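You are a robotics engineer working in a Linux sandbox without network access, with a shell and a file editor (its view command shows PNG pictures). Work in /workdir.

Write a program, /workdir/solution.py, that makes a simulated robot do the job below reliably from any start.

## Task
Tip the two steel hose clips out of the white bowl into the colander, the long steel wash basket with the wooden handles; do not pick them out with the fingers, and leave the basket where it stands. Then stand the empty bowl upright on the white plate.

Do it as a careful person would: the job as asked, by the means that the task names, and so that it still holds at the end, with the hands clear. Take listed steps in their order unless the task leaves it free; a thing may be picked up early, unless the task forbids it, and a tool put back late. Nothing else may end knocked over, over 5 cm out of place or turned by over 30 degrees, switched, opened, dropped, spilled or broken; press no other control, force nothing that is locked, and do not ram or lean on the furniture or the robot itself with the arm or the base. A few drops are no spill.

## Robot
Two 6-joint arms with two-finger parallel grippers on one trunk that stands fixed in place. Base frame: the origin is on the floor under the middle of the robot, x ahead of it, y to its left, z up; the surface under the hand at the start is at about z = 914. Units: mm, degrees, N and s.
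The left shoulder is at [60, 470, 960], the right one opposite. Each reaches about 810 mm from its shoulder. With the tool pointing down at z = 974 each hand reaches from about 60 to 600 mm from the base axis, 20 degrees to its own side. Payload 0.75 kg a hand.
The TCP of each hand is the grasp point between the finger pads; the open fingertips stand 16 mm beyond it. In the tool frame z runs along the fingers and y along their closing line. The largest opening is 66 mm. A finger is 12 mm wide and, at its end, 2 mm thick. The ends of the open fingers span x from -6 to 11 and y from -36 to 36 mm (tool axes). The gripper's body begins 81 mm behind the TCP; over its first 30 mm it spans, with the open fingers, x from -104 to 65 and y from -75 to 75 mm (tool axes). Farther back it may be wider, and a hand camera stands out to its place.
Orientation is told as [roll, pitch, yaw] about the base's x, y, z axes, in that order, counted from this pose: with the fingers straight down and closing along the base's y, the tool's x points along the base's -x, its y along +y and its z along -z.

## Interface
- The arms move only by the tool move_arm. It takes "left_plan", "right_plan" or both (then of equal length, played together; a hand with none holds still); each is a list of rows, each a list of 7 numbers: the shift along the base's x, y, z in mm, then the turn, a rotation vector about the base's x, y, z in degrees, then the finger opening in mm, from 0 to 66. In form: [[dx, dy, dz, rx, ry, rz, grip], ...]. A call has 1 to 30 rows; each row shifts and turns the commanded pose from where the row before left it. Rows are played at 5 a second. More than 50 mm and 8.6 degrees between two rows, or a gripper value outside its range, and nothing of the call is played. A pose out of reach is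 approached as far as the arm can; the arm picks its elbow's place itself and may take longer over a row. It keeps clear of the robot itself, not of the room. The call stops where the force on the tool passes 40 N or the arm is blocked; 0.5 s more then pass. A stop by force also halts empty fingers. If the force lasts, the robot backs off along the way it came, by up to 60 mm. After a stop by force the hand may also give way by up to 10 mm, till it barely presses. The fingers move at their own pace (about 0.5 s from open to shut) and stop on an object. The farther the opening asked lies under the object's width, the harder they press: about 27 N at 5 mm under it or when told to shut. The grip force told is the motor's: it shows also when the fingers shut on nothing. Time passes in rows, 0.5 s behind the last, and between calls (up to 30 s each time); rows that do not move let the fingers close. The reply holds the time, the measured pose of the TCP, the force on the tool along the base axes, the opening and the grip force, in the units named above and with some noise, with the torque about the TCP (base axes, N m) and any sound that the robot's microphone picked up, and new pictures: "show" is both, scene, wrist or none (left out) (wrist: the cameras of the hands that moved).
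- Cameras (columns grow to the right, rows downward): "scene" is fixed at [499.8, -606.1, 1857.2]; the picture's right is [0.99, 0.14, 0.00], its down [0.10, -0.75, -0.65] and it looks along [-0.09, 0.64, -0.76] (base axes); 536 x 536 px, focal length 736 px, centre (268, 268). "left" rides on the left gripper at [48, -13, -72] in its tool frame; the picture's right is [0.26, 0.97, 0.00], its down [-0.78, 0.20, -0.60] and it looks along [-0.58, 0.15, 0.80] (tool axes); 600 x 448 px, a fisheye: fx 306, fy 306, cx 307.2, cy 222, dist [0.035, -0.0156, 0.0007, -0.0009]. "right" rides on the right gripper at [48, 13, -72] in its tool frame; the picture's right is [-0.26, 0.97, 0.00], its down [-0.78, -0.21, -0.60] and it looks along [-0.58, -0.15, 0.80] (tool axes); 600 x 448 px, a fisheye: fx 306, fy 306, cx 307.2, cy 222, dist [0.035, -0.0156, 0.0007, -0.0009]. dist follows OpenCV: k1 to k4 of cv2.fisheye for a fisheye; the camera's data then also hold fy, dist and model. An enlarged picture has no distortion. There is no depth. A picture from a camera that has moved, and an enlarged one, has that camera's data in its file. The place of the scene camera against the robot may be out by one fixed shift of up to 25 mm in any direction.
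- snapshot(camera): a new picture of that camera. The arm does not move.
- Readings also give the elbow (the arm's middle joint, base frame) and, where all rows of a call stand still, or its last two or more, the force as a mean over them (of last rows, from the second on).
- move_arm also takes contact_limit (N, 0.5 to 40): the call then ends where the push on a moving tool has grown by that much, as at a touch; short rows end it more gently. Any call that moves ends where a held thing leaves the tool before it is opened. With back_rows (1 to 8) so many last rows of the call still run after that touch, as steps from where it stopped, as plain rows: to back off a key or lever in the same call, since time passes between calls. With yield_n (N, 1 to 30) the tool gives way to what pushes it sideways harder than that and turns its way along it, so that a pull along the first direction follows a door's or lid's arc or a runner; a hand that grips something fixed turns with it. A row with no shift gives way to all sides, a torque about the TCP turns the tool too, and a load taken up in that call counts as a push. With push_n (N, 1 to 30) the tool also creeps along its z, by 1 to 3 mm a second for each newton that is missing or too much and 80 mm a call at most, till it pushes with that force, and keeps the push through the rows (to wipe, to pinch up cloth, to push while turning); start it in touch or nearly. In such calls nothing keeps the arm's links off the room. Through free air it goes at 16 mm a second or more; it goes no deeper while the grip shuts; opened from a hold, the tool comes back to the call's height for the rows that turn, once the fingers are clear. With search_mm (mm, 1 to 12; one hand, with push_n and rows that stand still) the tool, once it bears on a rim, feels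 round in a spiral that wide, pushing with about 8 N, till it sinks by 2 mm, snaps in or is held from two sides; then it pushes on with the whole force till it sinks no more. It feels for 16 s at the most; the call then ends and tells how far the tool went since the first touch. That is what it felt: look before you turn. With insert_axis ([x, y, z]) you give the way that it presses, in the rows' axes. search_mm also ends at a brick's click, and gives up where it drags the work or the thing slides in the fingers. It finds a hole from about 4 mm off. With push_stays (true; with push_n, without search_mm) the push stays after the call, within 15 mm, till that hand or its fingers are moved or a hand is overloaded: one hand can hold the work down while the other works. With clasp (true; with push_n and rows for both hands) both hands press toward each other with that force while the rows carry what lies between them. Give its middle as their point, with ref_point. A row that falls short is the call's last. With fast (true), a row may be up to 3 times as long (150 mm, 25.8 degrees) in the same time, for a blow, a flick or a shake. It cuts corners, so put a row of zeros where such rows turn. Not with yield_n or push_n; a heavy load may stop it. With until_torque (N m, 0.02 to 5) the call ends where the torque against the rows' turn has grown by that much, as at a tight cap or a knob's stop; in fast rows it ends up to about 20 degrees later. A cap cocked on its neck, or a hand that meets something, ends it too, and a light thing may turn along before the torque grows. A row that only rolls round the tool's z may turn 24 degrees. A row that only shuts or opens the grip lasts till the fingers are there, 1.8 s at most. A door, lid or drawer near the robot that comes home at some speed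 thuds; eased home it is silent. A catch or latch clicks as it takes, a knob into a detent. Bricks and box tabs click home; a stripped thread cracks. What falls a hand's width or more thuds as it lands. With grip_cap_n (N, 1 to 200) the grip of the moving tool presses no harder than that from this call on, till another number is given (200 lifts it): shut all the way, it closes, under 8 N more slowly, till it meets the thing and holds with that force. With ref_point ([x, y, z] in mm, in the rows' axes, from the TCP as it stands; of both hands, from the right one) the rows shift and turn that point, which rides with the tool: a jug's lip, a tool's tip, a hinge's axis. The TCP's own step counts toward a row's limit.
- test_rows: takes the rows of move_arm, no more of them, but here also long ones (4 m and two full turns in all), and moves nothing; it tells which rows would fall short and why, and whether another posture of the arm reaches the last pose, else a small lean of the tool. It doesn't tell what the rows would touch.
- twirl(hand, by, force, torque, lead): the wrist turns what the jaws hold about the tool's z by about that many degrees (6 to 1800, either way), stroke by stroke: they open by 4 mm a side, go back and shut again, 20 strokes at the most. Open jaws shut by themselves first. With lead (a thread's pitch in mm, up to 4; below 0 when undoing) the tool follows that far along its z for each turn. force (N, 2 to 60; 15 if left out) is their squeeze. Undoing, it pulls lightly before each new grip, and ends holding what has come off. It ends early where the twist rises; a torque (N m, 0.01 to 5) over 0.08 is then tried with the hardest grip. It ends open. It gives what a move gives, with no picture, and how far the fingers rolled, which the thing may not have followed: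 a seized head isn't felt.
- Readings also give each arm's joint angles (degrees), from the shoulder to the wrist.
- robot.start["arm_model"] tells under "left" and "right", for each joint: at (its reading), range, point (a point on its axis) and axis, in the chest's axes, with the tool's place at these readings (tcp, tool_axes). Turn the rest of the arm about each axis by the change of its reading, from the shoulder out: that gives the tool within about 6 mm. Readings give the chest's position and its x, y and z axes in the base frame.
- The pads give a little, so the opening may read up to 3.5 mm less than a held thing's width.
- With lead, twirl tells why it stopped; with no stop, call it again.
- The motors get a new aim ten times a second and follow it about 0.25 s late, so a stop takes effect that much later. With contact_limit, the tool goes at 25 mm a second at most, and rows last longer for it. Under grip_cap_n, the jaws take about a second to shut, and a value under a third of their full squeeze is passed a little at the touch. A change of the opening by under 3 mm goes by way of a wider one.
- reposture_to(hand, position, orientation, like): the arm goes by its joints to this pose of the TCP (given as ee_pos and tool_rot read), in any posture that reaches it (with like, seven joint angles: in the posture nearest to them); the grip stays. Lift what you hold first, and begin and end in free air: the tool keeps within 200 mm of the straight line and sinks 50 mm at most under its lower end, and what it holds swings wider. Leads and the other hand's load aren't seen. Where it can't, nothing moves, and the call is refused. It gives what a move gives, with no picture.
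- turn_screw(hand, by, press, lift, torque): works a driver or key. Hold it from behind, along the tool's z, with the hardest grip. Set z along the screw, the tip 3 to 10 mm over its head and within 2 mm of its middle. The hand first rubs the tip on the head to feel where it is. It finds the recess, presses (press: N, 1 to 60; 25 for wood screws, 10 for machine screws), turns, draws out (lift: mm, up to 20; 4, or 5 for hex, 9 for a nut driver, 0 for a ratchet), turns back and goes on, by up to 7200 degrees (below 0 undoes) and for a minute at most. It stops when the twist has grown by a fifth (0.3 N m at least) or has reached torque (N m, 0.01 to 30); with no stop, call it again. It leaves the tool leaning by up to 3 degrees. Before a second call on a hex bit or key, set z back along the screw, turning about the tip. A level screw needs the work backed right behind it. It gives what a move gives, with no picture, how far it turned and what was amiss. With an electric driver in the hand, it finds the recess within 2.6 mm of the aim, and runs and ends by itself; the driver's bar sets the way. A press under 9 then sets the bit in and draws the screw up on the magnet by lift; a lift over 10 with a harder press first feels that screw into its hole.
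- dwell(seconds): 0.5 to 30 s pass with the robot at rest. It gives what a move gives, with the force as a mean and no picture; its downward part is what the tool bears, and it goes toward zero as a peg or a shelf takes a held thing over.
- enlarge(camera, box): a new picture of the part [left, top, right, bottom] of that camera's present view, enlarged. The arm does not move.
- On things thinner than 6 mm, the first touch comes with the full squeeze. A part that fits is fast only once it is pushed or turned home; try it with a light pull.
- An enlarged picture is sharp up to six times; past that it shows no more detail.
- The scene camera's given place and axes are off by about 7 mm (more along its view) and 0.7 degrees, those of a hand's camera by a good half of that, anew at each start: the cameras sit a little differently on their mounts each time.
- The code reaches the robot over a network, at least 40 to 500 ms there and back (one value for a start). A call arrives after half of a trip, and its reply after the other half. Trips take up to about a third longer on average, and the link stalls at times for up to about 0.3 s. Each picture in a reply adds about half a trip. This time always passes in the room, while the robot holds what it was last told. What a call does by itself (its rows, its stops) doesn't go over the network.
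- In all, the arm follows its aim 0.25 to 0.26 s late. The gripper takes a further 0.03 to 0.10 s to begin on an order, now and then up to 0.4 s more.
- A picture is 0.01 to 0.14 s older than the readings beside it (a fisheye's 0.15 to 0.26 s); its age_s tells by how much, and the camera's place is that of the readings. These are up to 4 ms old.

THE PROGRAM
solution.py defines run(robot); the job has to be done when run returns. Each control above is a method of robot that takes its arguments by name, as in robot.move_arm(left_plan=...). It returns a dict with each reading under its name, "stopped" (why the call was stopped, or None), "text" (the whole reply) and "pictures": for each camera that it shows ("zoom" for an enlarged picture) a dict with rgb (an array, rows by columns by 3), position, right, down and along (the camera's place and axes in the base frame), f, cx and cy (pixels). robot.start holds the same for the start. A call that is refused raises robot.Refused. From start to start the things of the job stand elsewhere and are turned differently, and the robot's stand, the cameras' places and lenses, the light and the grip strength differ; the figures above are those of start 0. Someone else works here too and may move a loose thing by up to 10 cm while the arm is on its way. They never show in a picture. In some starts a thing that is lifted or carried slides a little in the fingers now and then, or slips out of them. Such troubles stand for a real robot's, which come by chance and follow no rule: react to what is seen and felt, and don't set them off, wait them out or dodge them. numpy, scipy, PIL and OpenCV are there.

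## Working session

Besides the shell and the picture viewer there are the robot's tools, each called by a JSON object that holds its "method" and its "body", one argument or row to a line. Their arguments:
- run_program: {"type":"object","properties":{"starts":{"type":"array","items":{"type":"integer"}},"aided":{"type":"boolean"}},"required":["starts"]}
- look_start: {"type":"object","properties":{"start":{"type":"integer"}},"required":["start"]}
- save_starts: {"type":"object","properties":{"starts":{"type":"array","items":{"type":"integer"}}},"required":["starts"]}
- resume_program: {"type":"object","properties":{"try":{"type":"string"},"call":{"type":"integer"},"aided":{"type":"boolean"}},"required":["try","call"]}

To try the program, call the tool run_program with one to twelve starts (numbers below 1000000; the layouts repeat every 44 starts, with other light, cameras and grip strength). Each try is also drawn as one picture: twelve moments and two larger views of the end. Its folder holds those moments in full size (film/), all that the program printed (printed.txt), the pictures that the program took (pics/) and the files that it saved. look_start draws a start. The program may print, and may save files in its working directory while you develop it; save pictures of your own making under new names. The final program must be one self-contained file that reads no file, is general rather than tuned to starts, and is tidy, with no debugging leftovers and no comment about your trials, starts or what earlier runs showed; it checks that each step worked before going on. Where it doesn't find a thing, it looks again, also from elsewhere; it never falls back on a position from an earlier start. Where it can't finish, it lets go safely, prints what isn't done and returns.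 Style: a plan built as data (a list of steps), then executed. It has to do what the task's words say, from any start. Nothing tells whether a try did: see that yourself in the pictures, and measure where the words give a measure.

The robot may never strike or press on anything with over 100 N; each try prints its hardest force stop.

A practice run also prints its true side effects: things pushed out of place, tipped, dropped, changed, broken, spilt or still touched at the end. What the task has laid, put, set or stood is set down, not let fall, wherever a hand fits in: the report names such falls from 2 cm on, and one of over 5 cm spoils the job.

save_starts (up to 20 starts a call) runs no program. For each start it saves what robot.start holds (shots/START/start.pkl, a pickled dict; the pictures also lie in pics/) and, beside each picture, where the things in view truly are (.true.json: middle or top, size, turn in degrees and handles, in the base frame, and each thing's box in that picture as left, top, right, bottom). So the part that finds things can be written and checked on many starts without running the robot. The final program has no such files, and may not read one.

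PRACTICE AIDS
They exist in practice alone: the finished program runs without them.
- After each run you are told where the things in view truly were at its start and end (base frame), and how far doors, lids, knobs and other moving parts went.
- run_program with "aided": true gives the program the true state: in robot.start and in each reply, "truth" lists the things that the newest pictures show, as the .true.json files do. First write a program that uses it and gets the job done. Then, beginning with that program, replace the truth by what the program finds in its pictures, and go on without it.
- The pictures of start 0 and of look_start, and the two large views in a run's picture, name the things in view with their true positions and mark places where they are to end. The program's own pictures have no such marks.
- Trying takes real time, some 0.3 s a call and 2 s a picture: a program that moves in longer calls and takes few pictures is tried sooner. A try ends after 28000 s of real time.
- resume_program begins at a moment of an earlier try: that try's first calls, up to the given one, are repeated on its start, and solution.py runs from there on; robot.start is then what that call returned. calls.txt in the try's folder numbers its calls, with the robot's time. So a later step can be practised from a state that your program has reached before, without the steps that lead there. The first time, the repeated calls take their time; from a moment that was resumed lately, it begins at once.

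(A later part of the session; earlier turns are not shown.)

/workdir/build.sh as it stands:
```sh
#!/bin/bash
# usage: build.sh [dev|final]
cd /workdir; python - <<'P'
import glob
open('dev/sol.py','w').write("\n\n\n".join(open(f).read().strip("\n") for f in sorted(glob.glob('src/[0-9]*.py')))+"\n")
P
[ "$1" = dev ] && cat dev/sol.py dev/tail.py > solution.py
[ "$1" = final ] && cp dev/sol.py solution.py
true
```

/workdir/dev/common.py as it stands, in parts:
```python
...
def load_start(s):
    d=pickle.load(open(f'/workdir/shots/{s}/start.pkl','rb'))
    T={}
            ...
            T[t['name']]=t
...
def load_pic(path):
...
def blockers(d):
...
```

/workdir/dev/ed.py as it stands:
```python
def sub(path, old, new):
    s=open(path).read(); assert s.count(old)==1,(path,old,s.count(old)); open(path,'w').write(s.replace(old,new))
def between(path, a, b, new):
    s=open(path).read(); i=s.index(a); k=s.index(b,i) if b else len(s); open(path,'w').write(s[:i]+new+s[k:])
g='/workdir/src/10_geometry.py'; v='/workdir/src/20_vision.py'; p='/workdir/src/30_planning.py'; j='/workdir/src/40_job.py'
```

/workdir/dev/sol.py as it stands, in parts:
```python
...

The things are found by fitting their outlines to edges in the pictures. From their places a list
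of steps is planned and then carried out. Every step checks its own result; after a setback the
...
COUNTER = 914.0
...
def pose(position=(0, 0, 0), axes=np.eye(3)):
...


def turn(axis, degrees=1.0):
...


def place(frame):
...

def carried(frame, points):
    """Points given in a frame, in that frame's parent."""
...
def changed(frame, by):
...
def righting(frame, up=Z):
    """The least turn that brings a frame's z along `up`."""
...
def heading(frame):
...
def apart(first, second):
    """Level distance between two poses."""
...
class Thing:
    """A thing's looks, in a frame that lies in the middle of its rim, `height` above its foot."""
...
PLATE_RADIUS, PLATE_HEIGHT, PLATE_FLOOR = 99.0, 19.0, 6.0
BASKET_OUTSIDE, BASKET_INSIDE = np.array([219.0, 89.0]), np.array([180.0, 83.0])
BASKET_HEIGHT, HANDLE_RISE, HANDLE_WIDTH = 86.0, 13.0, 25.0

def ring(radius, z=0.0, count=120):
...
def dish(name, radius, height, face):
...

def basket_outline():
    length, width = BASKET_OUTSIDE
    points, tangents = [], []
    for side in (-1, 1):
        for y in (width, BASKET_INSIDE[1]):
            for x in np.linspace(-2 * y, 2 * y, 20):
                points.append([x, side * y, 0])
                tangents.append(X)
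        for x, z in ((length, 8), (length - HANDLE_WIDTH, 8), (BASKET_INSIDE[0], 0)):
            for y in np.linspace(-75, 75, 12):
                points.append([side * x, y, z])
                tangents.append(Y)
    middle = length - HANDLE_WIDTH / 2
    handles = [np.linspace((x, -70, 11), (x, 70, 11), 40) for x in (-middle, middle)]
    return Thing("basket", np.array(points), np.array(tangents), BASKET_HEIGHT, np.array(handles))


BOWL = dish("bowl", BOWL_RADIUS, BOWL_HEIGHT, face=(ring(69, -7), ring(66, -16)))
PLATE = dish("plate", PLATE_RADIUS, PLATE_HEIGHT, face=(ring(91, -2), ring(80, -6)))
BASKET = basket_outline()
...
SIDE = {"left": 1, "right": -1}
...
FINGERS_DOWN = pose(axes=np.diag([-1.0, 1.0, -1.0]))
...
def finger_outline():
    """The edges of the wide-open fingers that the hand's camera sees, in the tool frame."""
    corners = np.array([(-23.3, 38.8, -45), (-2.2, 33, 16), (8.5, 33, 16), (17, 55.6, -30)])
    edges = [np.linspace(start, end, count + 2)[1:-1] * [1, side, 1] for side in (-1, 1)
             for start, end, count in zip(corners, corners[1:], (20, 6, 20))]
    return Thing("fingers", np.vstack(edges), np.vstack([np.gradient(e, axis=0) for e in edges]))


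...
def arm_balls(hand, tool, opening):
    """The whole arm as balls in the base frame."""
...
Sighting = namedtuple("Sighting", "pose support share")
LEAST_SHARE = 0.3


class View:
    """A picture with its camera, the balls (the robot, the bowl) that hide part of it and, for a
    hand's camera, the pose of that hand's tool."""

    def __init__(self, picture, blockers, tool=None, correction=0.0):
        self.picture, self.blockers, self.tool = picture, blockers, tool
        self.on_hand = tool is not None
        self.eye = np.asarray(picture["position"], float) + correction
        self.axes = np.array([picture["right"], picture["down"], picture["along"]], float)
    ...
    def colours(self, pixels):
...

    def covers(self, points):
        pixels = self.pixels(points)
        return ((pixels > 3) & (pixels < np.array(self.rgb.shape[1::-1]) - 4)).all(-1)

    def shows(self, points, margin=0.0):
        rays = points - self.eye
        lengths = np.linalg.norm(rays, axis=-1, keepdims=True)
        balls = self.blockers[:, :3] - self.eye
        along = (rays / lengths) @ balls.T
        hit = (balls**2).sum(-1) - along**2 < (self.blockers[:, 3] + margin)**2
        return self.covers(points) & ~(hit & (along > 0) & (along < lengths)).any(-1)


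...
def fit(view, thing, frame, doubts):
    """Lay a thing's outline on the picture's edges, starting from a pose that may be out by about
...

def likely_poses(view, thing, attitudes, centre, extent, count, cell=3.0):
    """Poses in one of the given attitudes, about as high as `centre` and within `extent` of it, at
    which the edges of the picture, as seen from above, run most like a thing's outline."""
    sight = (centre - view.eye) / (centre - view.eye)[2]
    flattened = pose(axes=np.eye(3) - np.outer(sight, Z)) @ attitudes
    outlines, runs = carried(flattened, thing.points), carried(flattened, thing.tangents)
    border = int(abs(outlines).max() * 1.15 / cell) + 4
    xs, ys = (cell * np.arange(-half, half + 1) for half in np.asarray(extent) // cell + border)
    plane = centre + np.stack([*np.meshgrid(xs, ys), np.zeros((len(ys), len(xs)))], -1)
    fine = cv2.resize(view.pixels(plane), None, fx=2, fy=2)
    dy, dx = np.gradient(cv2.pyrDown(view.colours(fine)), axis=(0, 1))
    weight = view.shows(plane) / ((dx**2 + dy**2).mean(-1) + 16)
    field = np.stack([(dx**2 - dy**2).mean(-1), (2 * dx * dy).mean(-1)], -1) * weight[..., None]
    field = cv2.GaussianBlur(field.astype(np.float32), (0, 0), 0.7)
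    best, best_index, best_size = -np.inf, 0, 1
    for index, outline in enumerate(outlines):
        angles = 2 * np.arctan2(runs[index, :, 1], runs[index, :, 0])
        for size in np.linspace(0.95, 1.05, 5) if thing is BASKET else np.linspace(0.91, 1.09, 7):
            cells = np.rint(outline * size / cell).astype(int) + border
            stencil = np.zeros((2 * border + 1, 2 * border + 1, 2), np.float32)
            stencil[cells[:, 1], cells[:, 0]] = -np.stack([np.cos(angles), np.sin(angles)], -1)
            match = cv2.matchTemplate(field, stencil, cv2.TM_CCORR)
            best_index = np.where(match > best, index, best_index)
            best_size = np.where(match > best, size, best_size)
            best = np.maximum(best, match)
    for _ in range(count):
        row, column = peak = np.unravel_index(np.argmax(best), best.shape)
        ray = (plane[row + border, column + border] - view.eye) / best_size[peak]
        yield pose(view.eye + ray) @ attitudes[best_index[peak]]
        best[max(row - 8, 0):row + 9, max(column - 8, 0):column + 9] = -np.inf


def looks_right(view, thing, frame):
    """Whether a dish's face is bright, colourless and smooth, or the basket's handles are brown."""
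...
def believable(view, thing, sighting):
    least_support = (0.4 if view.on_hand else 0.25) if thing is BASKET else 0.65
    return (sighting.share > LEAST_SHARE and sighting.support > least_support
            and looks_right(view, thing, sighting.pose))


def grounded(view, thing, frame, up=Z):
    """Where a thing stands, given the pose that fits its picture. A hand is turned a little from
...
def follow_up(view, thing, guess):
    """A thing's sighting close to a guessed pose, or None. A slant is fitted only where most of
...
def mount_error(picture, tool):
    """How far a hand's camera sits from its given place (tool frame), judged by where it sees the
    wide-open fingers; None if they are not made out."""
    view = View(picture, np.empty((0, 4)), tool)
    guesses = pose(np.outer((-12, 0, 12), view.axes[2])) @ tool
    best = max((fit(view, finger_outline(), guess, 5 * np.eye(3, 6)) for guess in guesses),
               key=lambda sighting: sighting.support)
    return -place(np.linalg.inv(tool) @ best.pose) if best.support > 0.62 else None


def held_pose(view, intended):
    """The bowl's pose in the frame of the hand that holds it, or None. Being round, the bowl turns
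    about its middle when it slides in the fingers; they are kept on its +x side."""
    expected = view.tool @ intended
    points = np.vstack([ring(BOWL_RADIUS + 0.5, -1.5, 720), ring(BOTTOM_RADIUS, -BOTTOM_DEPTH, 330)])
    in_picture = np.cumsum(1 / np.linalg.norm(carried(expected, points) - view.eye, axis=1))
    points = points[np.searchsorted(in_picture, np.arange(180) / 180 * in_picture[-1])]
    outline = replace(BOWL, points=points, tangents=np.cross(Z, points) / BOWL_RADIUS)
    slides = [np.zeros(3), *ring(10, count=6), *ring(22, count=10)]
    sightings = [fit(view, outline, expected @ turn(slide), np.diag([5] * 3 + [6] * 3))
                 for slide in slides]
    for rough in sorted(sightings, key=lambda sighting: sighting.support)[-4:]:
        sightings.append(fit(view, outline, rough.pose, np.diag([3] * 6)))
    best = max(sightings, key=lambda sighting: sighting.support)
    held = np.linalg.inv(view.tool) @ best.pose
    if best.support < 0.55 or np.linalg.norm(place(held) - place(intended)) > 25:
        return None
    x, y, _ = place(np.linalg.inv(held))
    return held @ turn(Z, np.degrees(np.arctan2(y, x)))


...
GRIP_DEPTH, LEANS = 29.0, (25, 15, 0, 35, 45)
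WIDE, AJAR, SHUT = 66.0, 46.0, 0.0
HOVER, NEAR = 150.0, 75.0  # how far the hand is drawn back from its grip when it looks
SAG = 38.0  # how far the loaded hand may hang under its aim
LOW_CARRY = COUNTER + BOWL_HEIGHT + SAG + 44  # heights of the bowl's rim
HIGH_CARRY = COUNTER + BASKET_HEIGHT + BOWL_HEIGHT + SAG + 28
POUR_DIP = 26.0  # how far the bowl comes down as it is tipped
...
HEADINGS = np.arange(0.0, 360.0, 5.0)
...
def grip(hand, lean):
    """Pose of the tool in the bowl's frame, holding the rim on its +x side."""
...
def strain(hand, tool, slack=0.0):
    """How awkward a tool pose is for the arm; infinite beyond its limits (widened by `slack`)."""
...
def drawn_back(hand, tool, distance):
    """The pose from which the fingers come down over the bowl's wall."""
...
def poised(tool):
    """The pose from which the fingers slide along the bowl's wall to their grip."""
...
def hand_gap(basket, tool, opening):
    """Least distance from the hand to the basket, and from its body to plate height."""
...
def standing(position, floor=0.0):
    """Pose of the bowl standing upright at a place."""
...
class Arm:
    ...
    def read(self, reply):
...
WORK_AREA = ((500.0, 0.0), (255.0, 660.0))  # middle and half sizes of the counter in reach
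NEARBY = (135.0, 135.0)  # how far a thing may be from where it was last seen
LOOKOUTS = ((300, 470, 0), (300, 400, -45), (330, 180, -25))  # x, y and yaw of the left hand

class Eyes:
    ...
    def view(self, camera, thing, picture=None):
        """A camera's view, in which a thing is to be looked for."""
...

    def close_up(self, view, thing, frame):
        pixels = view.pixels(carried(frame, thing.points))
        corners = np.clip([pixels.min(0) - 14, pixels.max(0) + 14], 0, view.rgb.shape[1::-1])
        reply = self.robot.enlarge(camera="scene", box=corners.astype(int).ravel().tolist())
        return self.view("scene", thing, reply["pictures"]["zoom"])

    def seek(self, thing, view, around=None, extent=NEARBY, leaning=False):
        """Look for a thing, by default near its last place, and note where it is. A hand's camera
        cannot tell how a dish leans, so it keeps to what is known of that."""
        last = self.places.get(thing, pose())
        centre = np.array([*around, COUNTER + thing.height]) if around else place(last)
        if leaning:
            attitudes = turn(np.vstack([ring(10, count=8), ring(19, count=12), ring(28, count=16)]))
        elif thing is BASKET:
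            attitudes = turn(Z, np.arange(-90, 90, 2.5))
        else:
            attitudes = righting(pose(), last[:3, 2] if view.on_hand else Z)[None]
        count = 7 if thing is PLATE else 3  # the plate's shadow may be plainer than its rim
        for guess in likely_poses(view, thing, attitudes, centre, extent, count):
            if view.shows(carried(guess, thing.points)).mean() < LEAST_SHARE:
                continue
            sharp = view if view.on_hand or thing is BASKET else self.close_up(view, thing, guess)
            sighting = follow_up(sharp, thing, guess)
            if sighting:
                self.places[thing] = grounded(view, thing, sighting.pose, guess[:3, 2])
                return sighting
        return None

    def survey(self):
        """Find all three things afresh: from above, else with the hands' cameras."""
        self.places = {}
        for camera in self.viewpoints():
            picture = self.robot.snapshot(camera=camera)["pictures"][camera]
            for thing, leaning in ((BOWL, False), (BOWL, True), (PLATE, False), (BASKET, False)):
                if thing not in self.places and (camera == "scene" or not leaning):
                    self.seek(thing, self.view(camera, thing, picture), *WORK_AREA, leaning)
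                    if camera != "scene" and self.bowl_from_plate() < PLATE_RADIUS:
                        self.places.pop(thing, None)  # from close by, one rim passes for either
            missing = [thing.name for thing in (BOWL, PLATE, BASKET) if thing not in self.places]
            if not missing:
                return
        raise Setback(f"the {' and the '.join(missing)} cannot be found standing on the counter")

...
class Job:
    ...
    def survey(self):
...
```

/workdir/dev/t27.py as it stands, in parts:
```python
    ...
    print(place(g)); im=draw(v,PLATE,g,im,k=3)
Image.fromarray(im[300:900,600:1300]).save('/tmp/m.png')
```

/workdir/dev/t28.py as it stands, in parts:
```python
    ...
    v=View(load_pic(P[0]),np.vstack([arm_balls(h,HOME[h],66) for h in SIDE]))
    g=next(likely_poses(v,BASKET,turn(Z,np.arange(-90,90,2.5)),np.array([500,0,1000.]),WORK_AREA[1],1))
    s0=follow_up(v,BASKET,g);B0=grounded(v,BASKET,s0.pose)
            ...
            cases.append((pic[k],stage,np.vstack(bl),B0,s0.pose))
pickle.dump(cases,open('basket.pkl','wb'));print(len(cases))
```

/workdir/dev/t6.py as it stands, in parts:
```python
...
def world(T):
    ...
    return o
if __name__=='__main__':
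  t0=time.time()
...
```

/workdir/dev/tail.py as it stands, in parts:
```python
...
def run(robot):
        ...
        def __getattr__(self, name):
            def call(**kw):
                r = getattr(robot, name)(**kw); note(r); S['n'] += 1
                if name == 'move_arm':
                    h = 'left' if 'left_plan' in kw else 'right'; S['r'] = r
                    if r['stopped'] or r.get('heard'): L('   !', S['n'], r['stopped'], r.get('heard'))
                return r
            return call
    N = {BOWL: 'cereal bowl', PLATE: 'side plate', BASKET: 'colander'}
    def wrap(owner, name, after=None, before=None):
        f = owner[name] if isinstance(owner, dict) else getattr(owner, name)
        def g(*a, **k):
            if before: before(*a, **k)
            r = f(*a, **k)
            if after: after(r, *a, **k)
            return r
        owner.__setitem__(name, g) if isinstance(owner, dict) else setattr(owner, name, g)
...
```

```bash
cd /workdir && cp -r src src_bak2 && python - <<'P'
import sys; sys.path.insert(0,'dev')
from ed import *
sub(g,'''        for y in (width, BASKET_INSIDE[1]):
            for x in np.linspace(-2 * y, 2 * y, 20):
                points.append([x, side * y, 0])
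''','''        for y, z in ((width, 0), (width - 5, 0), (width - 4, -71)):
            for x in np.linspace(-2 * y, 2 * y, 20):
                points.append([x, side * y, z])
''')
sub(g,"def basket_outline():\n",'def basket_outline():\n    """The long edges of the basket\'s rim and bottom, and the edges of its handles."""\n')
sub(v,'''    sight = (centre - view.eye) / (centre - view.eye)[2]
    flattened = pose(axes=np.eye(3) - np.outer(sight, Z)) @ attitudes
    outlines, runs = carried(flattened, thing.points), carried(flattened, thing.tangents)
''','''    def flattened(points):
        rays = carried(attitudes, points) + centre - view.eye
        return view.eye + rays * (centre - view.eye)[2] / rays[..., 2:] - centre

    outlines = flattened(thing.points)
    runs = flattened(thing.points + thing.tangents) - outlines
''')
sub(v,'''class View:''','''def best_of(sightings):
    return max(sightings, key=lambda sighting: sighting.support, default=None)


class View:''')
sub(v,'''    best = max((fit(view, finger_outline(), guess, 5 * np.eye(3, 6)) for guess in guesses),
               key=lambda sighting: sighting.support)
''','''    best = best_of(fit(view, finger_outline(), guess, 5 * np.eye(3, 6)) for guess in guesses)
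''')
sub(v,"best = max(sightings, key=lambda sighting: sighting.support)\n","best = best_of(sightings)\n")
between(j,"    def close_up(","    def survey(",'''    def close_up(self, view, thing, frame):
        """An enlarged view of a dish that the scene camera shows; any other view as it is."""
        if view.on_hand or thing is BASKET:
            return view
        pixels = view.pixels(carried(frame, thing.points))
        corners = np.clip([pixels.min(0) - 14, pixels.max(0) + 14], 0, view.rgb.shape[1::-1])
        reply = self.robot.enlarge(camera="scene", box=corners.astype(int).ravel().tolist())
        return self.view("scene", thing, reply["pictures"]["zoom"])

    def seek(self, thing, view, around=None, extent=NEARBY, leaning=False):
        """Look for a thing, by default near its last place, and note where it is. A hand's camera
        cannot tell how a dish leans, so it keeps to what is known of that."""
        last = self.places.get(thing, pose())
        centre = np.array([*around, COUNTER + thing.height]) if around else place(last)
        up = last[:3, 2] if view.on_hand else Z
        if thing is BASKET:
            attitudes = turn(Z, np.arange(-90, 90, 2.5))
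        else:
            attitudes = LEANINGS if leaning else righting(pose(), up)[None]
        guesses = [*likely_poses(view, thing, attitudes, centre, extent)] + [last] * (not around)
        sightings = filter(None, (
            follow_up(self.close_up(view, thing, guess), thing, guess) for guess in guesses
            if view.shows(carried(guess, thing.points)).mean() > LEAST_SHARE))
        sighting = best_of(sightings) if thing is BASKET else next(sightings, None)
        if sighting:
            self.places[thing] = grounded(view, thing, sighting.pose, up)
        return sighting

''')
sub(j,'''LOOKOUTS = (''','''LEANINGS = turn(np.vstack([ring(tilt, count=tilt // 2 + 4) for tilt in range(9, 46, 9)]))
LOOKOUTS = (''')
sub(v,"extent, count, cell=3.0):","extent, cell=3.0):")
sub(v,"    for _ in range(count):\n","    for _ in range(GUESSES):\n")
sub(v,"LEAST_SHARE = 0.3\n","LEAST_SHARE = 0.3\nGUESSES = 6  # how many likely places are looked at closely\n")
P
./build.sh dev; cd dev; cat > t29.py <<'P'
from common import *
from sol import *
import sol
C=pickle.load(open('basket.pkl','rb'));ims=[]
F=[];f0=sol.fit
def ff(*a):
    r=f0(*a);F.append(r);return r
sol.fit=ff
A=turn(Z,np.arange(-90,90,2.5));rng=np.random.default_rng(0)
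def ev(name,v,G,B0,tol):
    good=[];bad=[]
    for i,g in enumerate(G):
        s=follow_up(v,BASKET,g);r=F[-1];e=apart(grounded(v,BASKET,r.pose),B0)
        if looks_right(v,BASKET,r.pose): (good if e<tol else bad).append((round(float(r.support),2),i,int(e),int(r.pose[2,3]-1000)))
    R.append((max(good+[(-1,)]),max(bad+[(-1,)]),min([g[1] for g in good]+[99]),name))
def rep():
    for r in sorted(R,key=lambda r:r[0][0])[:5]: print('low',r)
    for r in sorted(R,key=lambda r:r[0][0]-r[1][0])[:6]: print('tight',r)
    for r in sorted(R,key=lambda r:-r[1][0]*(r[1][2:3]>(40,)))[:3]: print('farbad',r)
    print(np.bincount([min(r[2],7) for r in R]))
R=[]
for f,stage,bl,B0,S0 in C:
    v=View(load_pic(f),bl,correction=place(B0)-place(S0)+[0,0,0])
    a=rng.uniform(0,7);c=place(B0)+rng.choice([0,60,100])*np.array([np.cos(a),np.sin(a),0])
    ev(f[8:],v,list(likely_poses(v,BASKET,A,c,NEARBY)),B0,12)
rep();R=[]
for s in list(range(20))+list(range(44,64))+list(range(88,108)):
    d,T=load_start(s);v=View(d['pictures']['scene'],blockers(d))
    b=grounded(v,BOWL,next(likely_poses(v,BOWL,pose()[None],np.r_[T['cereal bowl']['centre'][:2],981],(70,70))))
    B0=pose(np.array(T['colander']['centre'])+place(b)-T['cereal bowl']['centre'])
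    ev(s,v,list(likely_poses(v,BASKET,A,np.array([500,0,1000.]),WORK_AREA[1])),B0,16)
rep()
P
time python t29.py
```

```text
Still running in the background as job /tmp/bash_jobs.1000/7323d3f5655b (pid 5101).
```

```bash
cat /tmp/bash_jobs.1000/7323d3f5655b/std*; cd /workdir/dev; python - <<'P'
from common import *
from sol import *
import time,cProfile,pstats
d,T=load_start(0);v=View(d['pictures']['scene'],blockers(d));A=turn(Z,np.arange(-90,90,2.5))
for e in (NEARBY,WORK_AREA[1]):
    t=time.time();G=list(likely_poses(v,BASKET,A,np.array([500,0,1000.]),e));print(time.time()-t)
t=time.time();[follow_up(v,BASKET,g) for g in G];print(time.time()-t)
t=time.time();G=list(likely_poses(v,BOWL,LEANINGS,np.array([500,0,981.]),e));print(time.time()-t,len(LEANINGS))
P
```

```text
real	10m56.490s
user	10m32.482s
sys	1m4.145s
low ((0.18, 0, 7, -45), (0.34, 2, 12, 11), 0, '014_start56/pics/134_scene.png')
low ((0.23, 0, 6, -39), (0.14, 1, 29, 9), 0, '014_start56/pics/127_scene.png')
low ((0.27, 0, 9, 7), (0.32, 1, 15, 27), 0, '013_start137/pics/030_scene.png')
low ((0.28, 0, 7, 0), (-0.14, 5, 82, -36), 0, '011_start2/pics/014_scene.png')
low ((0.28, 0, 4, -1), (0.09, 1, 28, 12), 0, '014_start56/pics/014_scene.png')
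tight ((0.18, 0, 7, -45), (0.34, 2, 12, 11), 0, '014_start56/pics/134_scene.png')
tight ((0.27, 0, 9, 7), (0.32, 1, 15, 27), 0, '013_start137/pics/030_scene.png')
tight ((0.53, 0, 0, -1), (0.47, 1, 31, 0), 0, '013_start136/pics/034_scene.png')
tight ((0.51, 0, 0, 0), (0.44, 2, 28, 11), 0, '012_start1/pics/061_scene.png')
tight ((0.37, 1, 6, 22), (0.28, 2, 34, 6), 0, '013_start137/pics/034_scene.png')
tight ((0.23, 0, 6, -39), (0.14, 1, 29, 9), 0, '014_start56/pics/127_scene.png')
farbad ((0.38, 0, 0, -3), (0.27, 4, 176, 19), 0, '013_start99/pics/031_scene.png')
farbad ((0.5, 0, 0, 0), (0.17, 5, 86, -37), 0, '011_start2/pics/034_scene.png')
farbad ((0.61, 0, 0, 1), (0.14, 4, 86, 5), 0, '009_start4/pics/027_scene.png')
[104]
low ((0.36, 0, 2, 0), (0.26, 1, 21, 6), 0, 94)
low ((0.37, 0, 4, -1), (0.28, 1, 33, 7), 0, 17)
low ((0.37, 0, 6, 17), (0.21, 1, 39, 21), 0, 106)
low ((0.38, 0, 7, 13), (0.37, 3, 31, 38), 0, 46)
low ((0.39, 0, 6, 3), (-1,), 0, 2)
tight ((0.51, 0, 6, 4), (0.52, 1, 31, 16), 0, 13)
tight ((0.38, 0, 7, 13), (0.37, 3, 31, 38), 0, 46)
tight ((0.42, 0, 2, 11), (0.34, 1, 20, 19), 0, 92)
tight ((0.37, 0, 4, -1), (0.28, 1, 33, 7), 0, 17)
tight ((0.58, 0, 7, 42), (0.49, 1, 28, 40), 0, 47)
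tight ((0.52, 0, 4, 3), (0.43, 1, 29, 32), 0, 100)
farbad ((0.52, 0, 7, 2), (0.26, 1, 544, -21), 0, 52)
farbad ((0.53, 0, 4, 16), (0.21, 3, 50, -49), 0, 60)
farbad ((0.48, 0, 2, 18), (0.18, 3, 54, 25), 0, 7)
[59  0  1]
1.9108953475952148
5.1435370445251465
0.15083527565002441
6.06877589225769 86
```

```bash
cd /workdir/dev && cat > t31.py <<'P'
from common import *
from sol import *
import sol
S=[]
for s in list(range(20))+list(range(44,64))+list(range(88,108)):
    d,T=load_start(s);v=View(d['pictures']['scene'],blockers(d))
    g=next(likely_poses(v,BOWL,pose()[None],np.r_[T['cereal bowl']['centre'][:2],981],(70,70)))
    D=np.diag([3.,3,0,0,0,0])[:3];D[2,:3]=.02*(v.eye-place(g))
    b=fit(v,BOWL,g,D).pose
    v.eye+=np.r_[T['cereal bowl']['centre'][:2],981]-place(b)
    S.append((v,pose(np.r_[T['colander']['centre'][:2],1000])@turn(Z,T['colander']['yaw'])))
def model(longs,ends):
    P=[[x,s*y,z] for s in(-1,1) for y,z,n in longs for x in np.linspace(-170,170,n)];Q=[[s*x,y,z] for s in(-1,1) for x,z,n in ends for y in np.linspace(-75,75,n)]
    return replace(BASKET,points=np.array(P+Q,float),tangents=np.array([X]*len(P)+[Y]*len(Q)))
rng=np.random.default_rng(0)
def doubts(v,g):
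    D=np.diag([6.,6,0,0,0,1.5]);D[2,:3]=.03*(v.eye-place(g));return D[D.any(1)]
def test(M):
    R=[]
    for v,P in S:
        g=changed(P,np.r_[rng.normal(0,2,2),0,0,0,rng.uniform(-1.2,1.2)]+np.r_[(v.eye-place(P))*rng.uniform(-.015,.015),0,0,0])
        r=fit(v,M,g,doubts(v,g));R.append((r.support,apart(grounded(v,M,r.pose),P),r.pose[2,3]-1000,r.pose,max(fit(v,M,g@pose(k*X),doubts(v,g)/2).support for k in(-30,30))))
    a=np.array([r[:3] for r in R]);m=np.array([r[0]-r[4] for r in R]);print('sup',np.percentile(a[:,0],[0,10,50]),'e',np.percentile(a[:,1],[50,90,100]),'z %.0f %.0f'%(a[:,2].mean(),a[:,2].std()),'margin',np.percentile(m,[0,10,50]))
    return [r[3] for r in R]
if __name__=='__main__':
  test(BASKET)
  M=model([(87.5,0,30),(84,-72,16)],[(219,8,12),(192,8,12)])
  Ps=test(M)
  import matplotlib; 
P
cat > t32.py <<'P'
from t31 import *
test(BASKET)
Ps=test(model([(87.5,0,30),(84,-72,16)],[(219,8,12),(192,8,12)]))
# edge density in cross-sections
out=[]
for ends,us in ((0,np.arange(70,100,.5)),(1,np.arange(170,230,.5))):
  for near in (1,-1):
    zs=np.arange(25,-95,-.5);acc=np.zeros((len(zs),len(us)))
    for (v,_),P in zip(S,Ps):
        e=place(np.linalg.inv(P)@pose(v.eye));sg=np.sign(e[0 if ends else 1])*near
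        gy,gx=np.gradient(v.rgb,axis=(0,1));mag=np.sqrt((gx**2+gy**2).mean(-1)).astype(np.float32)
        U,Zz=np.meshgrid(us,zs);a=0
        for t in np.linspace(-1,1,15):
            p=np.stack([sg*U,U*0+t*70,Zz] if ends else [U*0+t*150,sg*U,Zz],-1)
            px=v.pixels(carried(P,p)).astype(np.float32);a=a+v.colours(px)/15
        gz,gu=np.gradient(a,axis=(0,1));m=np.sqrt((gz**2+gu**2).mean(-1));acc+=m/(m+2)
    im=cv2.applyColorMap((255*acc/acc.max()).astype(np.uint8),cv2.COLORMAP_TURBO)[...,::-1];im=cv2.resize(np.ascontiguousarray(im),None,fx=4,fy=4)
    for u in us[::20]: cv2.line(im,(int((u-us[0])*8),0),(int((u-us[0])*8),2000),(255,255,255),1);cv2.putText(im,'%d'%u,(int((u-us[0])*8),12),0,.5,(255,255,255))
    for z in range(20,-95,-10): cv2.line(im,(0,(25-z)*8),(2000,(25-z)*8),(255,255,255),1);cv2.putText(im,'%d'%z,(0,(25-z)*8),0,.5,(255,255,255))
    out.append(im)
Image.fromarray(np.hstack(out)).save('/tmp/m.png')
P
python t32.py
```

```text
sup [0.15 0.39 0.49] e [ 5.71  8.79 11.8 ] z 9 15 margin [0.02 0.11 0.22]
sup [0.3  0.44 0.57] e [ 5.88  9.96 13.37] z 6 14 margin [-0.03  0.03  0.19]
```

View /tmp/m.png

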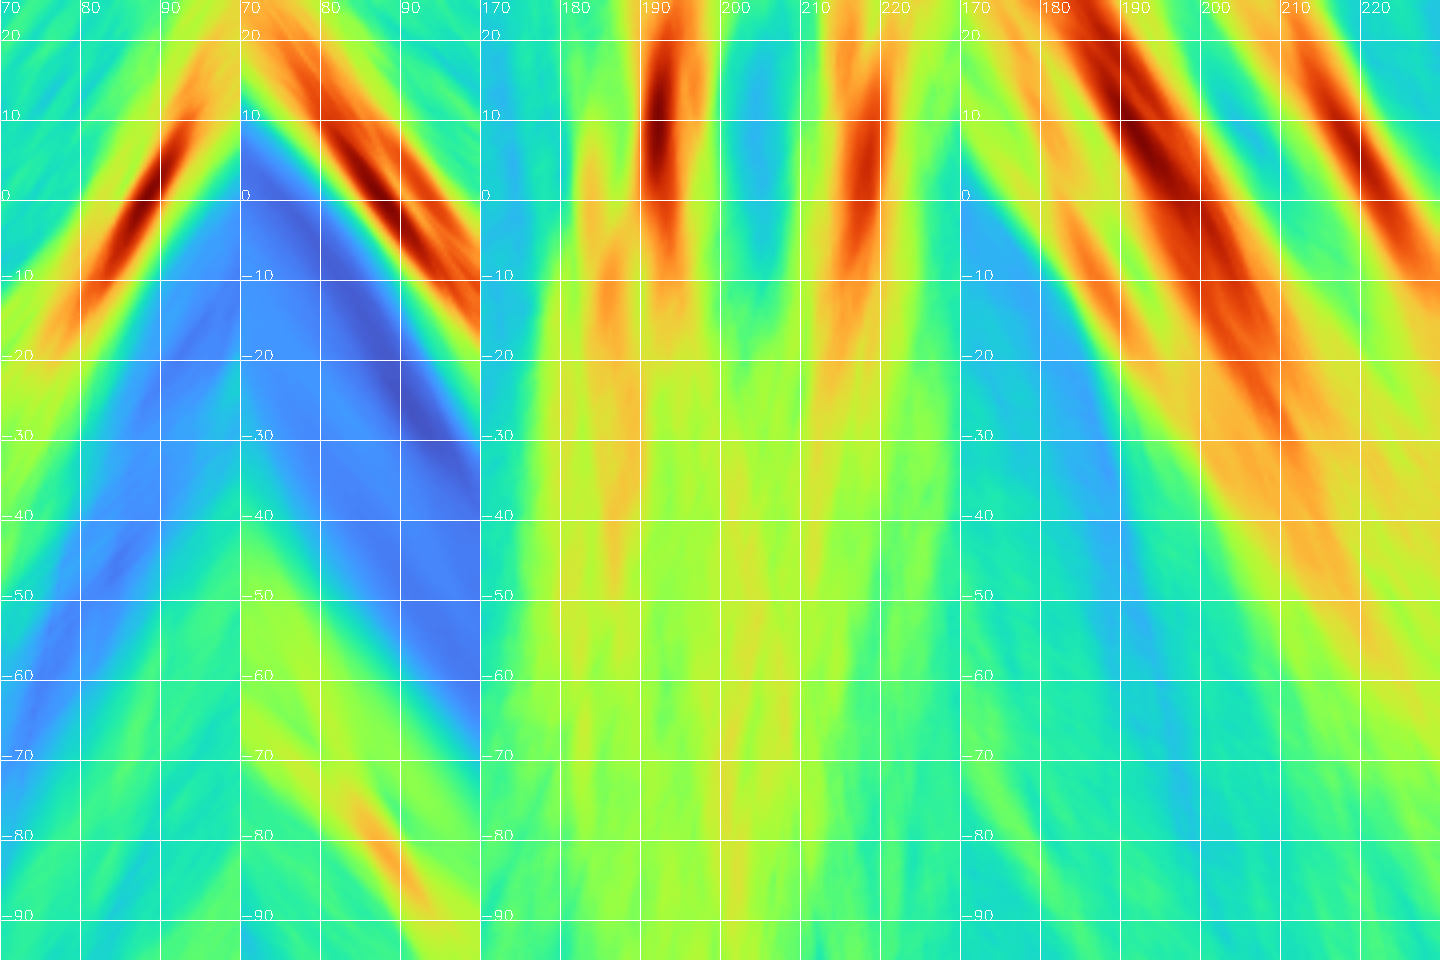

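```bash
cd /workdir/dev && cat > t32.py <<'P'
from t31 import *
import t31
C=pickle.load(open('basket.pkl','rb'))
S2=[(View(load_pic(f),bl,correction=place(B0)-place(S0)),B0) for f,stage,bl,B0,S0 in C if stage=='POUR']
def test(M,S):
    R=[];rng=np.random.default_rng(0)
    for v,P in S:
        g=changed(P,np.r_[rng.normal(0,2,2),0,0,0,rng.uniform(-1.2,1.2)]+np.r_[(v.eye-place(P))*rng.uniform(-.015,.015),0,0,0])
        r=fit(v,M,g,doubts(v,g));e=place(grounded(v,M,r.pose))-place(P);s=(place(P)-v.eye)*[1,1,0]
        R.append((r.support,np.linalg.norm(e),r.pose[2,3]-1000,r.support-max(fit(v,M,g@pose(k*X),doubts(v,g)/2).support for k in(-30,30)),fit(v,M,g@pose(-80*Z),doubts(v,g)).support,e@s/np.linalg.norm(s)))
    a=np.array(R);print('  sup',np.percentile(a[:,0],[0,10,50]),'e',np.percentile(a[:,1],[50,90,100]),'z %.0f %.0f'%(a[:,2].mean(),a[:,2].std()),'margin',np.percentile(a[:,3],[0,10,50]),'bottom',np.percentile(a[:,4],[50,90,100]),'bias %.1f'%a[:,5].mean())
for L,E in [([(89,0,20),(83,0,20)],[(219,8,12),(194,8,12),(180,0,12)]),
            ([(88,0,24),(87,-78,12)],[(218,6,12),(192,8,12),(183,-3,12)]),
            ([(88,0,24),(85,-75,12)],[(218,6,14),(192,8,14)]),
            ([(88,0,24),(85,-75,12)],[(218,6,14),(192,8,14),(182,-2,10)]),
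            ([(88,0,30),(85,-75,16)],[(218,6,14),(192,8,14),(182,-2,14)]),
            ]:
    print(L,E);M=model(L,E);test(M,S);test(M,S2)
P
python t32.py
```

```text
[(89, 0, 20), (83, 0, 20)] [(219, 8, 12), (194, 8, 12), (180, 0, 12)]
  sup [0.21 0.38 0.52] e [ 5.5   9.14 12.06] z 11 16 margin [-0.02  0.09  0.25] bottom [0.1  0.32 0.39] bias -3.2
  sup [0.17 0.3  0.45] e [ 1.47  6.68 10.12] z -2 8 margin [-0.    0.09  0.22] bottom [0.14 0.24 0.29] bias 0.2
[(88, 0, 24), (87, -78, 12)] [(218, 6, 12), (192, 8, 12), (183, -3, 12)]
  sup [0.41 0.45 0.59] e [ 6.48 10.92 15.72] z 10 14 margin [0.03 0.19 0.3 ] bottom [-0.02  0.18  0.38] bias -4.4
  sup [0.39 0.46 0.53] e [2.59 5.76 6.9 ] z -6 9 margin [0.15 0.2  0.33] bottom [-0.    0.1   0.22] bias 0.2
[(88, 0, 24), (85, -75, 12)] [(218, 6, 14), (192, 8, 14)]
  sup [0.35 0.47 0.59] e [ 6.99 10.35 12.49] z 5 14 margin [-0.06  0.07  0.24] bottom [0.   0.19 0.29] bias -4.5
  sup [0.37 0.44 0.52] e [3.5  6.42 8.96] z -8 10 margin [-0.09  0.03  0.19] bottom [-0.    0.13  0.32] bias 0.0
[(88, 0, 24), (85, -75, 12)] [(218, 6, 14), (192, 8, 14), (182, -2, 10)]
  sup [0.4  0.46 0.58] e [ 6.3   9.93 11.89] z 9 14 margin [0.01 0.17 0.3 ] bottom [-0.02  0.17  0.3 ] bias -4.1
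  sup [0.38 0.46 0.54] e [3.04 6.74 8.43] z -6 9 margin [0.07 0.22 0.32] bottom [-0.01  0.16  0.24] bias 0.5
[(88, 0, 30), (85, -75, 16)] [(218, 6, 14), (192, 8, 14), (182, -2, 14)]
  sup [0.38 0.46 0.59] e [ 6.5  10.35 15.83] z 10 13 margin [0.06 0.16 0.31] bottom [-0.02  0.16  0.28] bias -4.4
  sup [0.39 0.47 0.53] e [3.04 6.39 7.47] z -5 9 margin [0.04 0.21 0.29] bottom [-0.02  0.14  0.26] bias 0.3
```

```bash
cd /workdir && python - <<'P'
import sys; sys.path.insert(0,'dev')
from ed import *
between(g,"def basket_outline():","BOWL = dish(",'''def basket_outline():
    """The long edges of the basket's rim and floor, and the edges of its ends and handles."""
    length, width = BASKET_OUTSIDE
    edges = [np.linspace((-170, width, 0), (170, width, 0), 24),
             np.linspace((-170, width - 1, -78), (170, width - 1, -78), 12)]
    edges += [np.linspace((x, -75, z), (x, 75, z), 12)
              for x, z in ((length, 6), (length - HANDLE_WIDTH, 8), (185, -3))]
    wood = np.linspace((0, -70, 11), (0, 70, 11), 40) + (length - HANDLE_WIDTH / 2) * X
    return Thing("basket", *straight_edges(edges, [-1, -1, 1]), BASKET_HEIGHT,
                 np.stack([wood, wood * [-1, -1, 1]]))


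''')
sub(g,"def basket_outline():",'''def straight_edges(edges, mirror):
    """Points and directions of straight edges and of their mirror images."""
    edges = edges + [edge * mirror for edge in edges]
    tangents = np.vstack([np.gradient(edge, axis=0) for edge in edges])
    return np.vstack(edges), tangents / np.linalg.norm(tangents, axis=1, keepdims=True)


def basket_outline():''')
sub(g,'''    edges = [np.linspace(start, end, count + 2)[1:-1] * [1, side, 1] for side in (-1, 1)
             for start, end, count in zip(corners, corners[1:], (20, 6, 20))]
    return Thing("fingers", np.vstack(edges), np.vstack([np.gradient(e, axis=0) for e in edges]))''','''    edges = [np.linspace(start, end, count + 2)[1:-1]
             for start, end, count in zip(corners, corners[1:], (20, 6, 20))]
    return Thing("fingers", *straight_edges(edges, [1, -1, 1]))''')
sub(g,"np.array([219.0, 89.0])","np.array([220.0, 89.0])")
sub(g,"= 86.0, 13.0, 25.0","= 81.0, 18.0, 26.0")
sub(p,"BOWL_HEIGHT + SAG + 28","BOWL_HEIGHT + SAG + 33")
sub(v,"(0.4 if view.on_hand else 0.25)","(0.4 if view.on_hand else 0.3)")
P
./build.sh dev; cd dev; python - <<'P'
s=open('t32.py').read(); exec(s[:s.index('for L,E in')]); test(BASKET,S)
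P
python t28.py; (time python t29.py) > /tmp/t29.out 2>&1 &
```

```text
  sup [0.4  0.49 0.59] e [ 7.58  9.76 13.48] z 3 13 margin [0.05 0.21 0.32] bottom [-0.03  0.19  0.29] bias 0.2bash:  5327 Killed                     python t28.py
```

```bash
cd /workdir/dev; cat t6.py; cat t23.py
```

```text
from common import *
from sol import *
import time
def world(T):
    c=T['colander']
    return standing(T['cereal bowl']['centre']),pose([*T['side plate']['centre'][:2],COUNTER+PLATE_HEIGHT]),pose([*c['centre'][:2],COUNTER+BASKET_HEIGHT])@turn(Z,(c['yaw']+90)%180-90)
def show(b,p,k):
    try: plan=make_plan(b,p,k,False)
    except Setback as e: return 'NONE'
    o='';cur=b
    for st in plan:
        h=st.arguments[0]
        f=lambda t:'%.0f/%.0f/%.0f/%.0f'%tuple(posture(h,t)[:4])
        if st.action=='grasp': held=np.linalg.inv(grip(*st.arguments));o+=f' | {h[0]}{st.arguments[1]} '+f(best_stance(h,held,cur,k)[1])
        if st.action=='pour':
            c,P=best_pour(h,held,k);q=posture(h,np.array([tipped(P,t)@np.linalg.inv(held) for t in range(0,106,5)]))
            out=np.cross(P.axis,Z);d=(np.linalg.inv(k)@P.level)[:3,:3]@out
            o+=' POUR c%.1f at %s lip %.0f dir %.0f d %.0f spin %.0f'%(c,place(np.linalg.inv(k)@P.level)[:2].round(),np.degrees(np.arctan2(out[1],out[0]))%360,np.degrees(np.arctan2(d[1],d[0])),q.stretch.max(),q.spin.min())
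        if st.action=='stand_on_counter': cur=st.arguments[1];o+=f' ->{place(cur)[:2].round()}'
        if st.action=='stand_on_plate': o+=' plate '+f(best_stance(h,held,standing(place(p),6),k)[1])
    return o
if __name__=='__main__':
  t0=time.time()
  for s in range(20):
    d,T=load_start(s);print(s,show(*world(T)))
  print(time.time()-t0)
from common import *
from sol import *
import sol
# leaning-bowl search on stored pictures, and feasibility of stances under slides
d,T=load_start(11)
import glob
for f in sorted(glob.glob('../runs/010_start11/pics/*scene.png'))[:9]:
    v=View(load_pic(f),blockers(d))
    A=turn(np.vstack([ring(10, count=8), ring(19, count=12), ring(28, count=16)]))
    print(f[-14:],[(place(g).round(),round(slant(g)),bool(follow_up(v,BOWL,g))) for g in likely_poses(v,BOWL,A,np.array([500,0,981.]),(255,660))])
from t6 import world
for s in (0,1,11,15,17):
    d,T=load_start(s);b,p,k=world(T);st=make_plan(b,p,k,False)[0];h=st.arguments[0];g0=np.linalg.inv(grip(*st.arguments))
    print(s,[('%.0f'%best_pour(h,g0@turn(sl),k)[0],'%.0f'%best_stance(h,g0@turn(sl),standing(place(p)) if h=='left' else b,k)[0]) for sl in ring(22,count=8)])
```

```bash
cd /workdir; pkill -f t29.py; free -m; cat /sys/fs/cgroup/memory.max 2>/dev/null; python - <<'P'
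import sys; sys.path.insert(0,'dev')
from ed import *
sub(v,"    weight = view.shows(plane) / ((dx**2 + dy**2).mean(-1) + 16)\n","    weight = np.array([view.shows(row) for row in plane]) / ((dx**2 + dy**2).mean(-1) + 16)\n")
between(v,"    def covers(","    def shows(","")
sub(v,"        return self.covers(points) & ~(hit","        pixels = self.pixels(points)\n        inside = ((pixels > 3) & (pixels < np.array(self.rgb.shape[1::-1]) - 4)).all(-1)\n        return inside & ~(hit")
P
./build.sh dev; cd dev; sed -i 's/WORK_AREA\[1\],1)/WORK_AREA[1])/; s/1000\.\]/995.]/' t28.py t29.py; /usr/bin/time -v python t28.py 2>&1 | egrep "^[0-9]|Maximum res|Elapsed|rror"
```

```text
               total        used        free      shared  buff/cache   available
Mem:            3984         509        3421          13         273        3475
Swap:              0           0           0
```

```bash
cd /workdir/dev; (python t28.py; time python t29.py) > /tmp/t29.out 2>&1 &
cd /workdir/dev; cat > t33.py <<'P'
from t6 import *
import sol
# bowl upright in the basket: best gaps
for s,xy in ((0,(377,-82)),(5,(423,-47)),(7,(374,-88)),(56,(374,-80)),(11,(448,-290)),(1,(520,-262))):
    d,T=load_start(s);b,p,k=world(T);b=standing(xy,4)
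    for wa in (31,20,10):
      sol.WALL_ANGLE=wa;o=[]
      for h in SIDE:
        best=(-99,)
        for lean in LEANS+(-15,):
            tools=b@turn(Z,HEADINGS)@grip(h,lean)
            ok=np.isfinite(strain(h,tools)+strain(h,poised(tools))+strain(h,drawn_back(h,tools,HOVER)))
            gap=np.where(ok,np.minimum(hand_gap(k,tools,AJAR),hand_gap(k,poised(tools),WIDE)),-99)
            i=np.argmax(gap);best=max(best,(round(gap[i]),lean,int(HEADINGS[i])))
        o.append(best)
      print(s,wa,o)
P
python t33.py
```

```text
0 31 [(-9, 35, 110), (-8, -15, 340)]
0 20 [(-6, 0, 85), (11, -15, 345)]
0 10 [(3, -15, 90), (39, -15, 355)]
5 31 [(-8, 25, 100), (-10, 25, 260)]
5 20 [(-1, 0, 90), (-10, 45, 245)]
5 10 [(8, -15, 90), (-8, 25, 260)]
7 31 [(-9, 45, 130), (-9, 45, 250)]
7 20 [(-8, 25, 110), (-8, 25, 270)]
7 10 [(-1, -15, 100), (10, -15, 355)]
56 31 [(-9, 45, 120), (-9, 45, 240)]
56 20 [(-8, 15, 100), (4, -15, 345)]
56 10 [(0, -15, 90), (32, -15, 355)]
11 31 [(-99, 45, 0), (-10, 35, 230)]
11 20 [(-99, 45, 0), (-8, 15, 265)]
11 10 [(-99, 45, 0), (49, -15, 10)]
1 31 [(-99, 45, 0), (-10, 15, 270)]
1 20 [(-99, 45, 0), (-8, 0, 275)]
1 10 [(-99, 45, 0), (0, 0, 290)]
```

```bash
sleep 540; cat /tmp/t29.out
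```

```text
Traceback (most recent call last):
  File "/workdir/dev/t28.py", line 17, in <module>
    s0=follow_up(v,BASKET,g);B0=grounded(v,BASKET,s0.pose)
                                                  ^^^^^^^
AttributeError: 'NoneType' object has no attribute 'pose'
```

```bash
sleep 100; cat /tmp/t29.out
```

```text
Traceback (most recent call last):
  File "/workdir/dev/t28.py", line 17, in <module>
    s0=follow_up(v,BASKET,g);B0=grounded(v,BASKET,s0.pose)
                                                  ^^^^^^^
AttributeError: 'NoneType' object has no attribute 'pose'
low ((-1,), (0.39, 0, 12, -18), 99, '011_start2/pics/014_scene.png')
low ((0.37, 0, 5, 5), (0.23, 3, 17, -39), 0, '011_start17/pics/014_scene.png')
low ((0.38, 0, 11, -15), (0.19, 2, 23, 38), 0, '009_start97/pics/014_scene.png')
low ((0.41, 0, 5, -11), (0.17, 2, 16, -19), 0, '012_start1/pics/035_scene.png')
low ((0.44, 0, 3, -15), (0.29, 1, 35, -21), 0, '009_start11/pics/064_scene.png')
tight ((-1,), (0.39, 0, 12, -18), 99, '011_start2/pics/014_scene.png')
tight ((0.5, 0, 9, -9), (0.47, 1, 16, -11), 0, '014_start56/pics/067_scene.png')
tight ((0.5, 0, 3, -12), (0.44, 1, 32, -43), 0, '009_start1/pics/016_scene.png')
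tight ((0.51, 0, 3, -8), (0.44, 1, 32, -43), 0, '012_start1/pics/015_scene.png')
tight ((0.45, 0, 3, -11), (0.34, 2, 14, -12), 0, '011_start11/pics/020_scene.png')
tight ((0.37, 0, 5, 5), (0.23, 3, 17, -39), 0, '011_start17/pics/014_scene.png')
farbad ((0.63, 0, 3, -13), (0.39, 3, 67, -21), 0, '013_start136/pics/034_scene.png')
farbad ((0.53, 0, 11, -36), (0.19, 1, 63, -80), 0, '014_start56/pics/076_scene.png')
farbad ((0.57, 0, 2, -14), (0.18, 5, 175, -42), 0, '013_start99/pics/031_scene.png')
[103   0   0   0   0   0   0   1]
low ((-1,), (0.56, 0, 17, 33), 99, 10)
low ((0.44, 0, 1, -7), (0.25, 1, 36, -14), 0, 17)
low ((0.45, 0, 2, 6), (0.34, 1, 24, 12), 0, 103)
low ((0.46, 0, 3, -2), (0.38, 1, 32, -25), 0, 50)
low ((0.46, 0, 6, -17), (0.17, 3, 30, 11), 0, 94)
tight ((-1,), (0.56, 0, 17, 33), 99, 10)
tight ((0.54, 0, 4, -11), (0.49, 1, 22, 1), 0, 13)
tight ((0.46, 0, 3, -2), (0.38, 1, 32, -25), 0, 50)
tight ((0.45, 0, 2, 6), (0.34, 1, 24, 12), 0, 103)
tight ((0.55, 0, 7, 14), (0.44, 2, 26, 32), 0, 1)
tight ((0.5, 0, 11, -1), (0.37, 1, 21, 16), 0, 104)
farbad ((0.51, 0, 6, 2), (0.3, 4, 546, -34), 0, 52)
farbad ((0.61, 0, 6, 12), (0.27, 1, 45, -57), 0, 60)
farbad ((0.7, 0, 8, 2), (0.21, 3, 70, 4), 0, 55)
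[58  1  0  0  0  0  0  1]

real	8m59.771s
user	9m34.435s
sys	0m1.570s
```

```bash
cd /workdir; sed -i 's/(0.4 if view.on_hand else 0.3) if/(0.4 if view.on_hand else 0.32) if/' src/20_vision.py; ./build.sh dev; cd dev; python - <<'P'
from common import *
from sol import *
import sol,glob
HOME={h:pose((300,470*SIDE[h],1158))@FINGERS_DOWN for h in SIDE}
for d in sorted(glob.glob('../runs/0*')):
    if not os.path.exists(d+'/pics/001_scene.png') or d[8:11]<'009' or not os.path.exists(d+'/pics/000_left.png'): continue
    v=View(load_pic(d+'/pics/001_scene.png'),np.vstack([arm_balls(h,HOME[h],66) for h in SIDE]))
    G=list(likely_poses(v,BASKET,turn(Z,np.arange(-90,90,2.5)),np.array([500,0,995.]),WORK_AREA[1]))
    R=[follow_up(v,BASKET,g) for g in G]
    if not R[0]: print(d,[(place(g).round(),r and round(r.support,2)) for g,r in zip(G,R)])
P
```

```text
../runs/009_start97 [(array([754., 317., 950.]), None), (array([470., -77., 950.]), np.float64(0.38)), (array([754., 346., 950.]), None), (array([754., 289., 950.]), None), (array([754., 260., 950.]), None), (array([442., -77., 950.]), None)]
```

```bash
cd /workdir; python - <<'P'
import sys; sys.path.insert(0,'dev')
from ed import *
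sub(v,"np.linspace(0.95, 1.05, 5) if thing is BASKET else np.linspace(0.91, 1.09, 7):","np.linspace(0.91, 1.09, 8):")
sub(v,"    for _ in range(GUESSES):\n","    for _ in range(12 if thing is BASKET else 6):\n")
sub(v,"GUESSES = 6  # how many likely places are looked at closely\n","")
sub(j,"            attitudes = turn(Z, np.arange(-90, 90, 2.5))\n","            span = 90 if around else 30\n            attitudes = turn(Z, heading(last) + np.arange(-span, span, 2.5))\n")
P
./build.sh dev; grep -n "around" src/40_job.py
```

```text
120:    def seek(self, thing, view, around=None, extent=NEARBY, leaning=False):
124:        centre = np.array([*around, COUNTER + thing.height]) if around else place(last)
127:            span = 90 if around else 30
131:        guesses = [*likely_poses(view, thing, attitudes, centre, extent)] + [last] * (not around)
```

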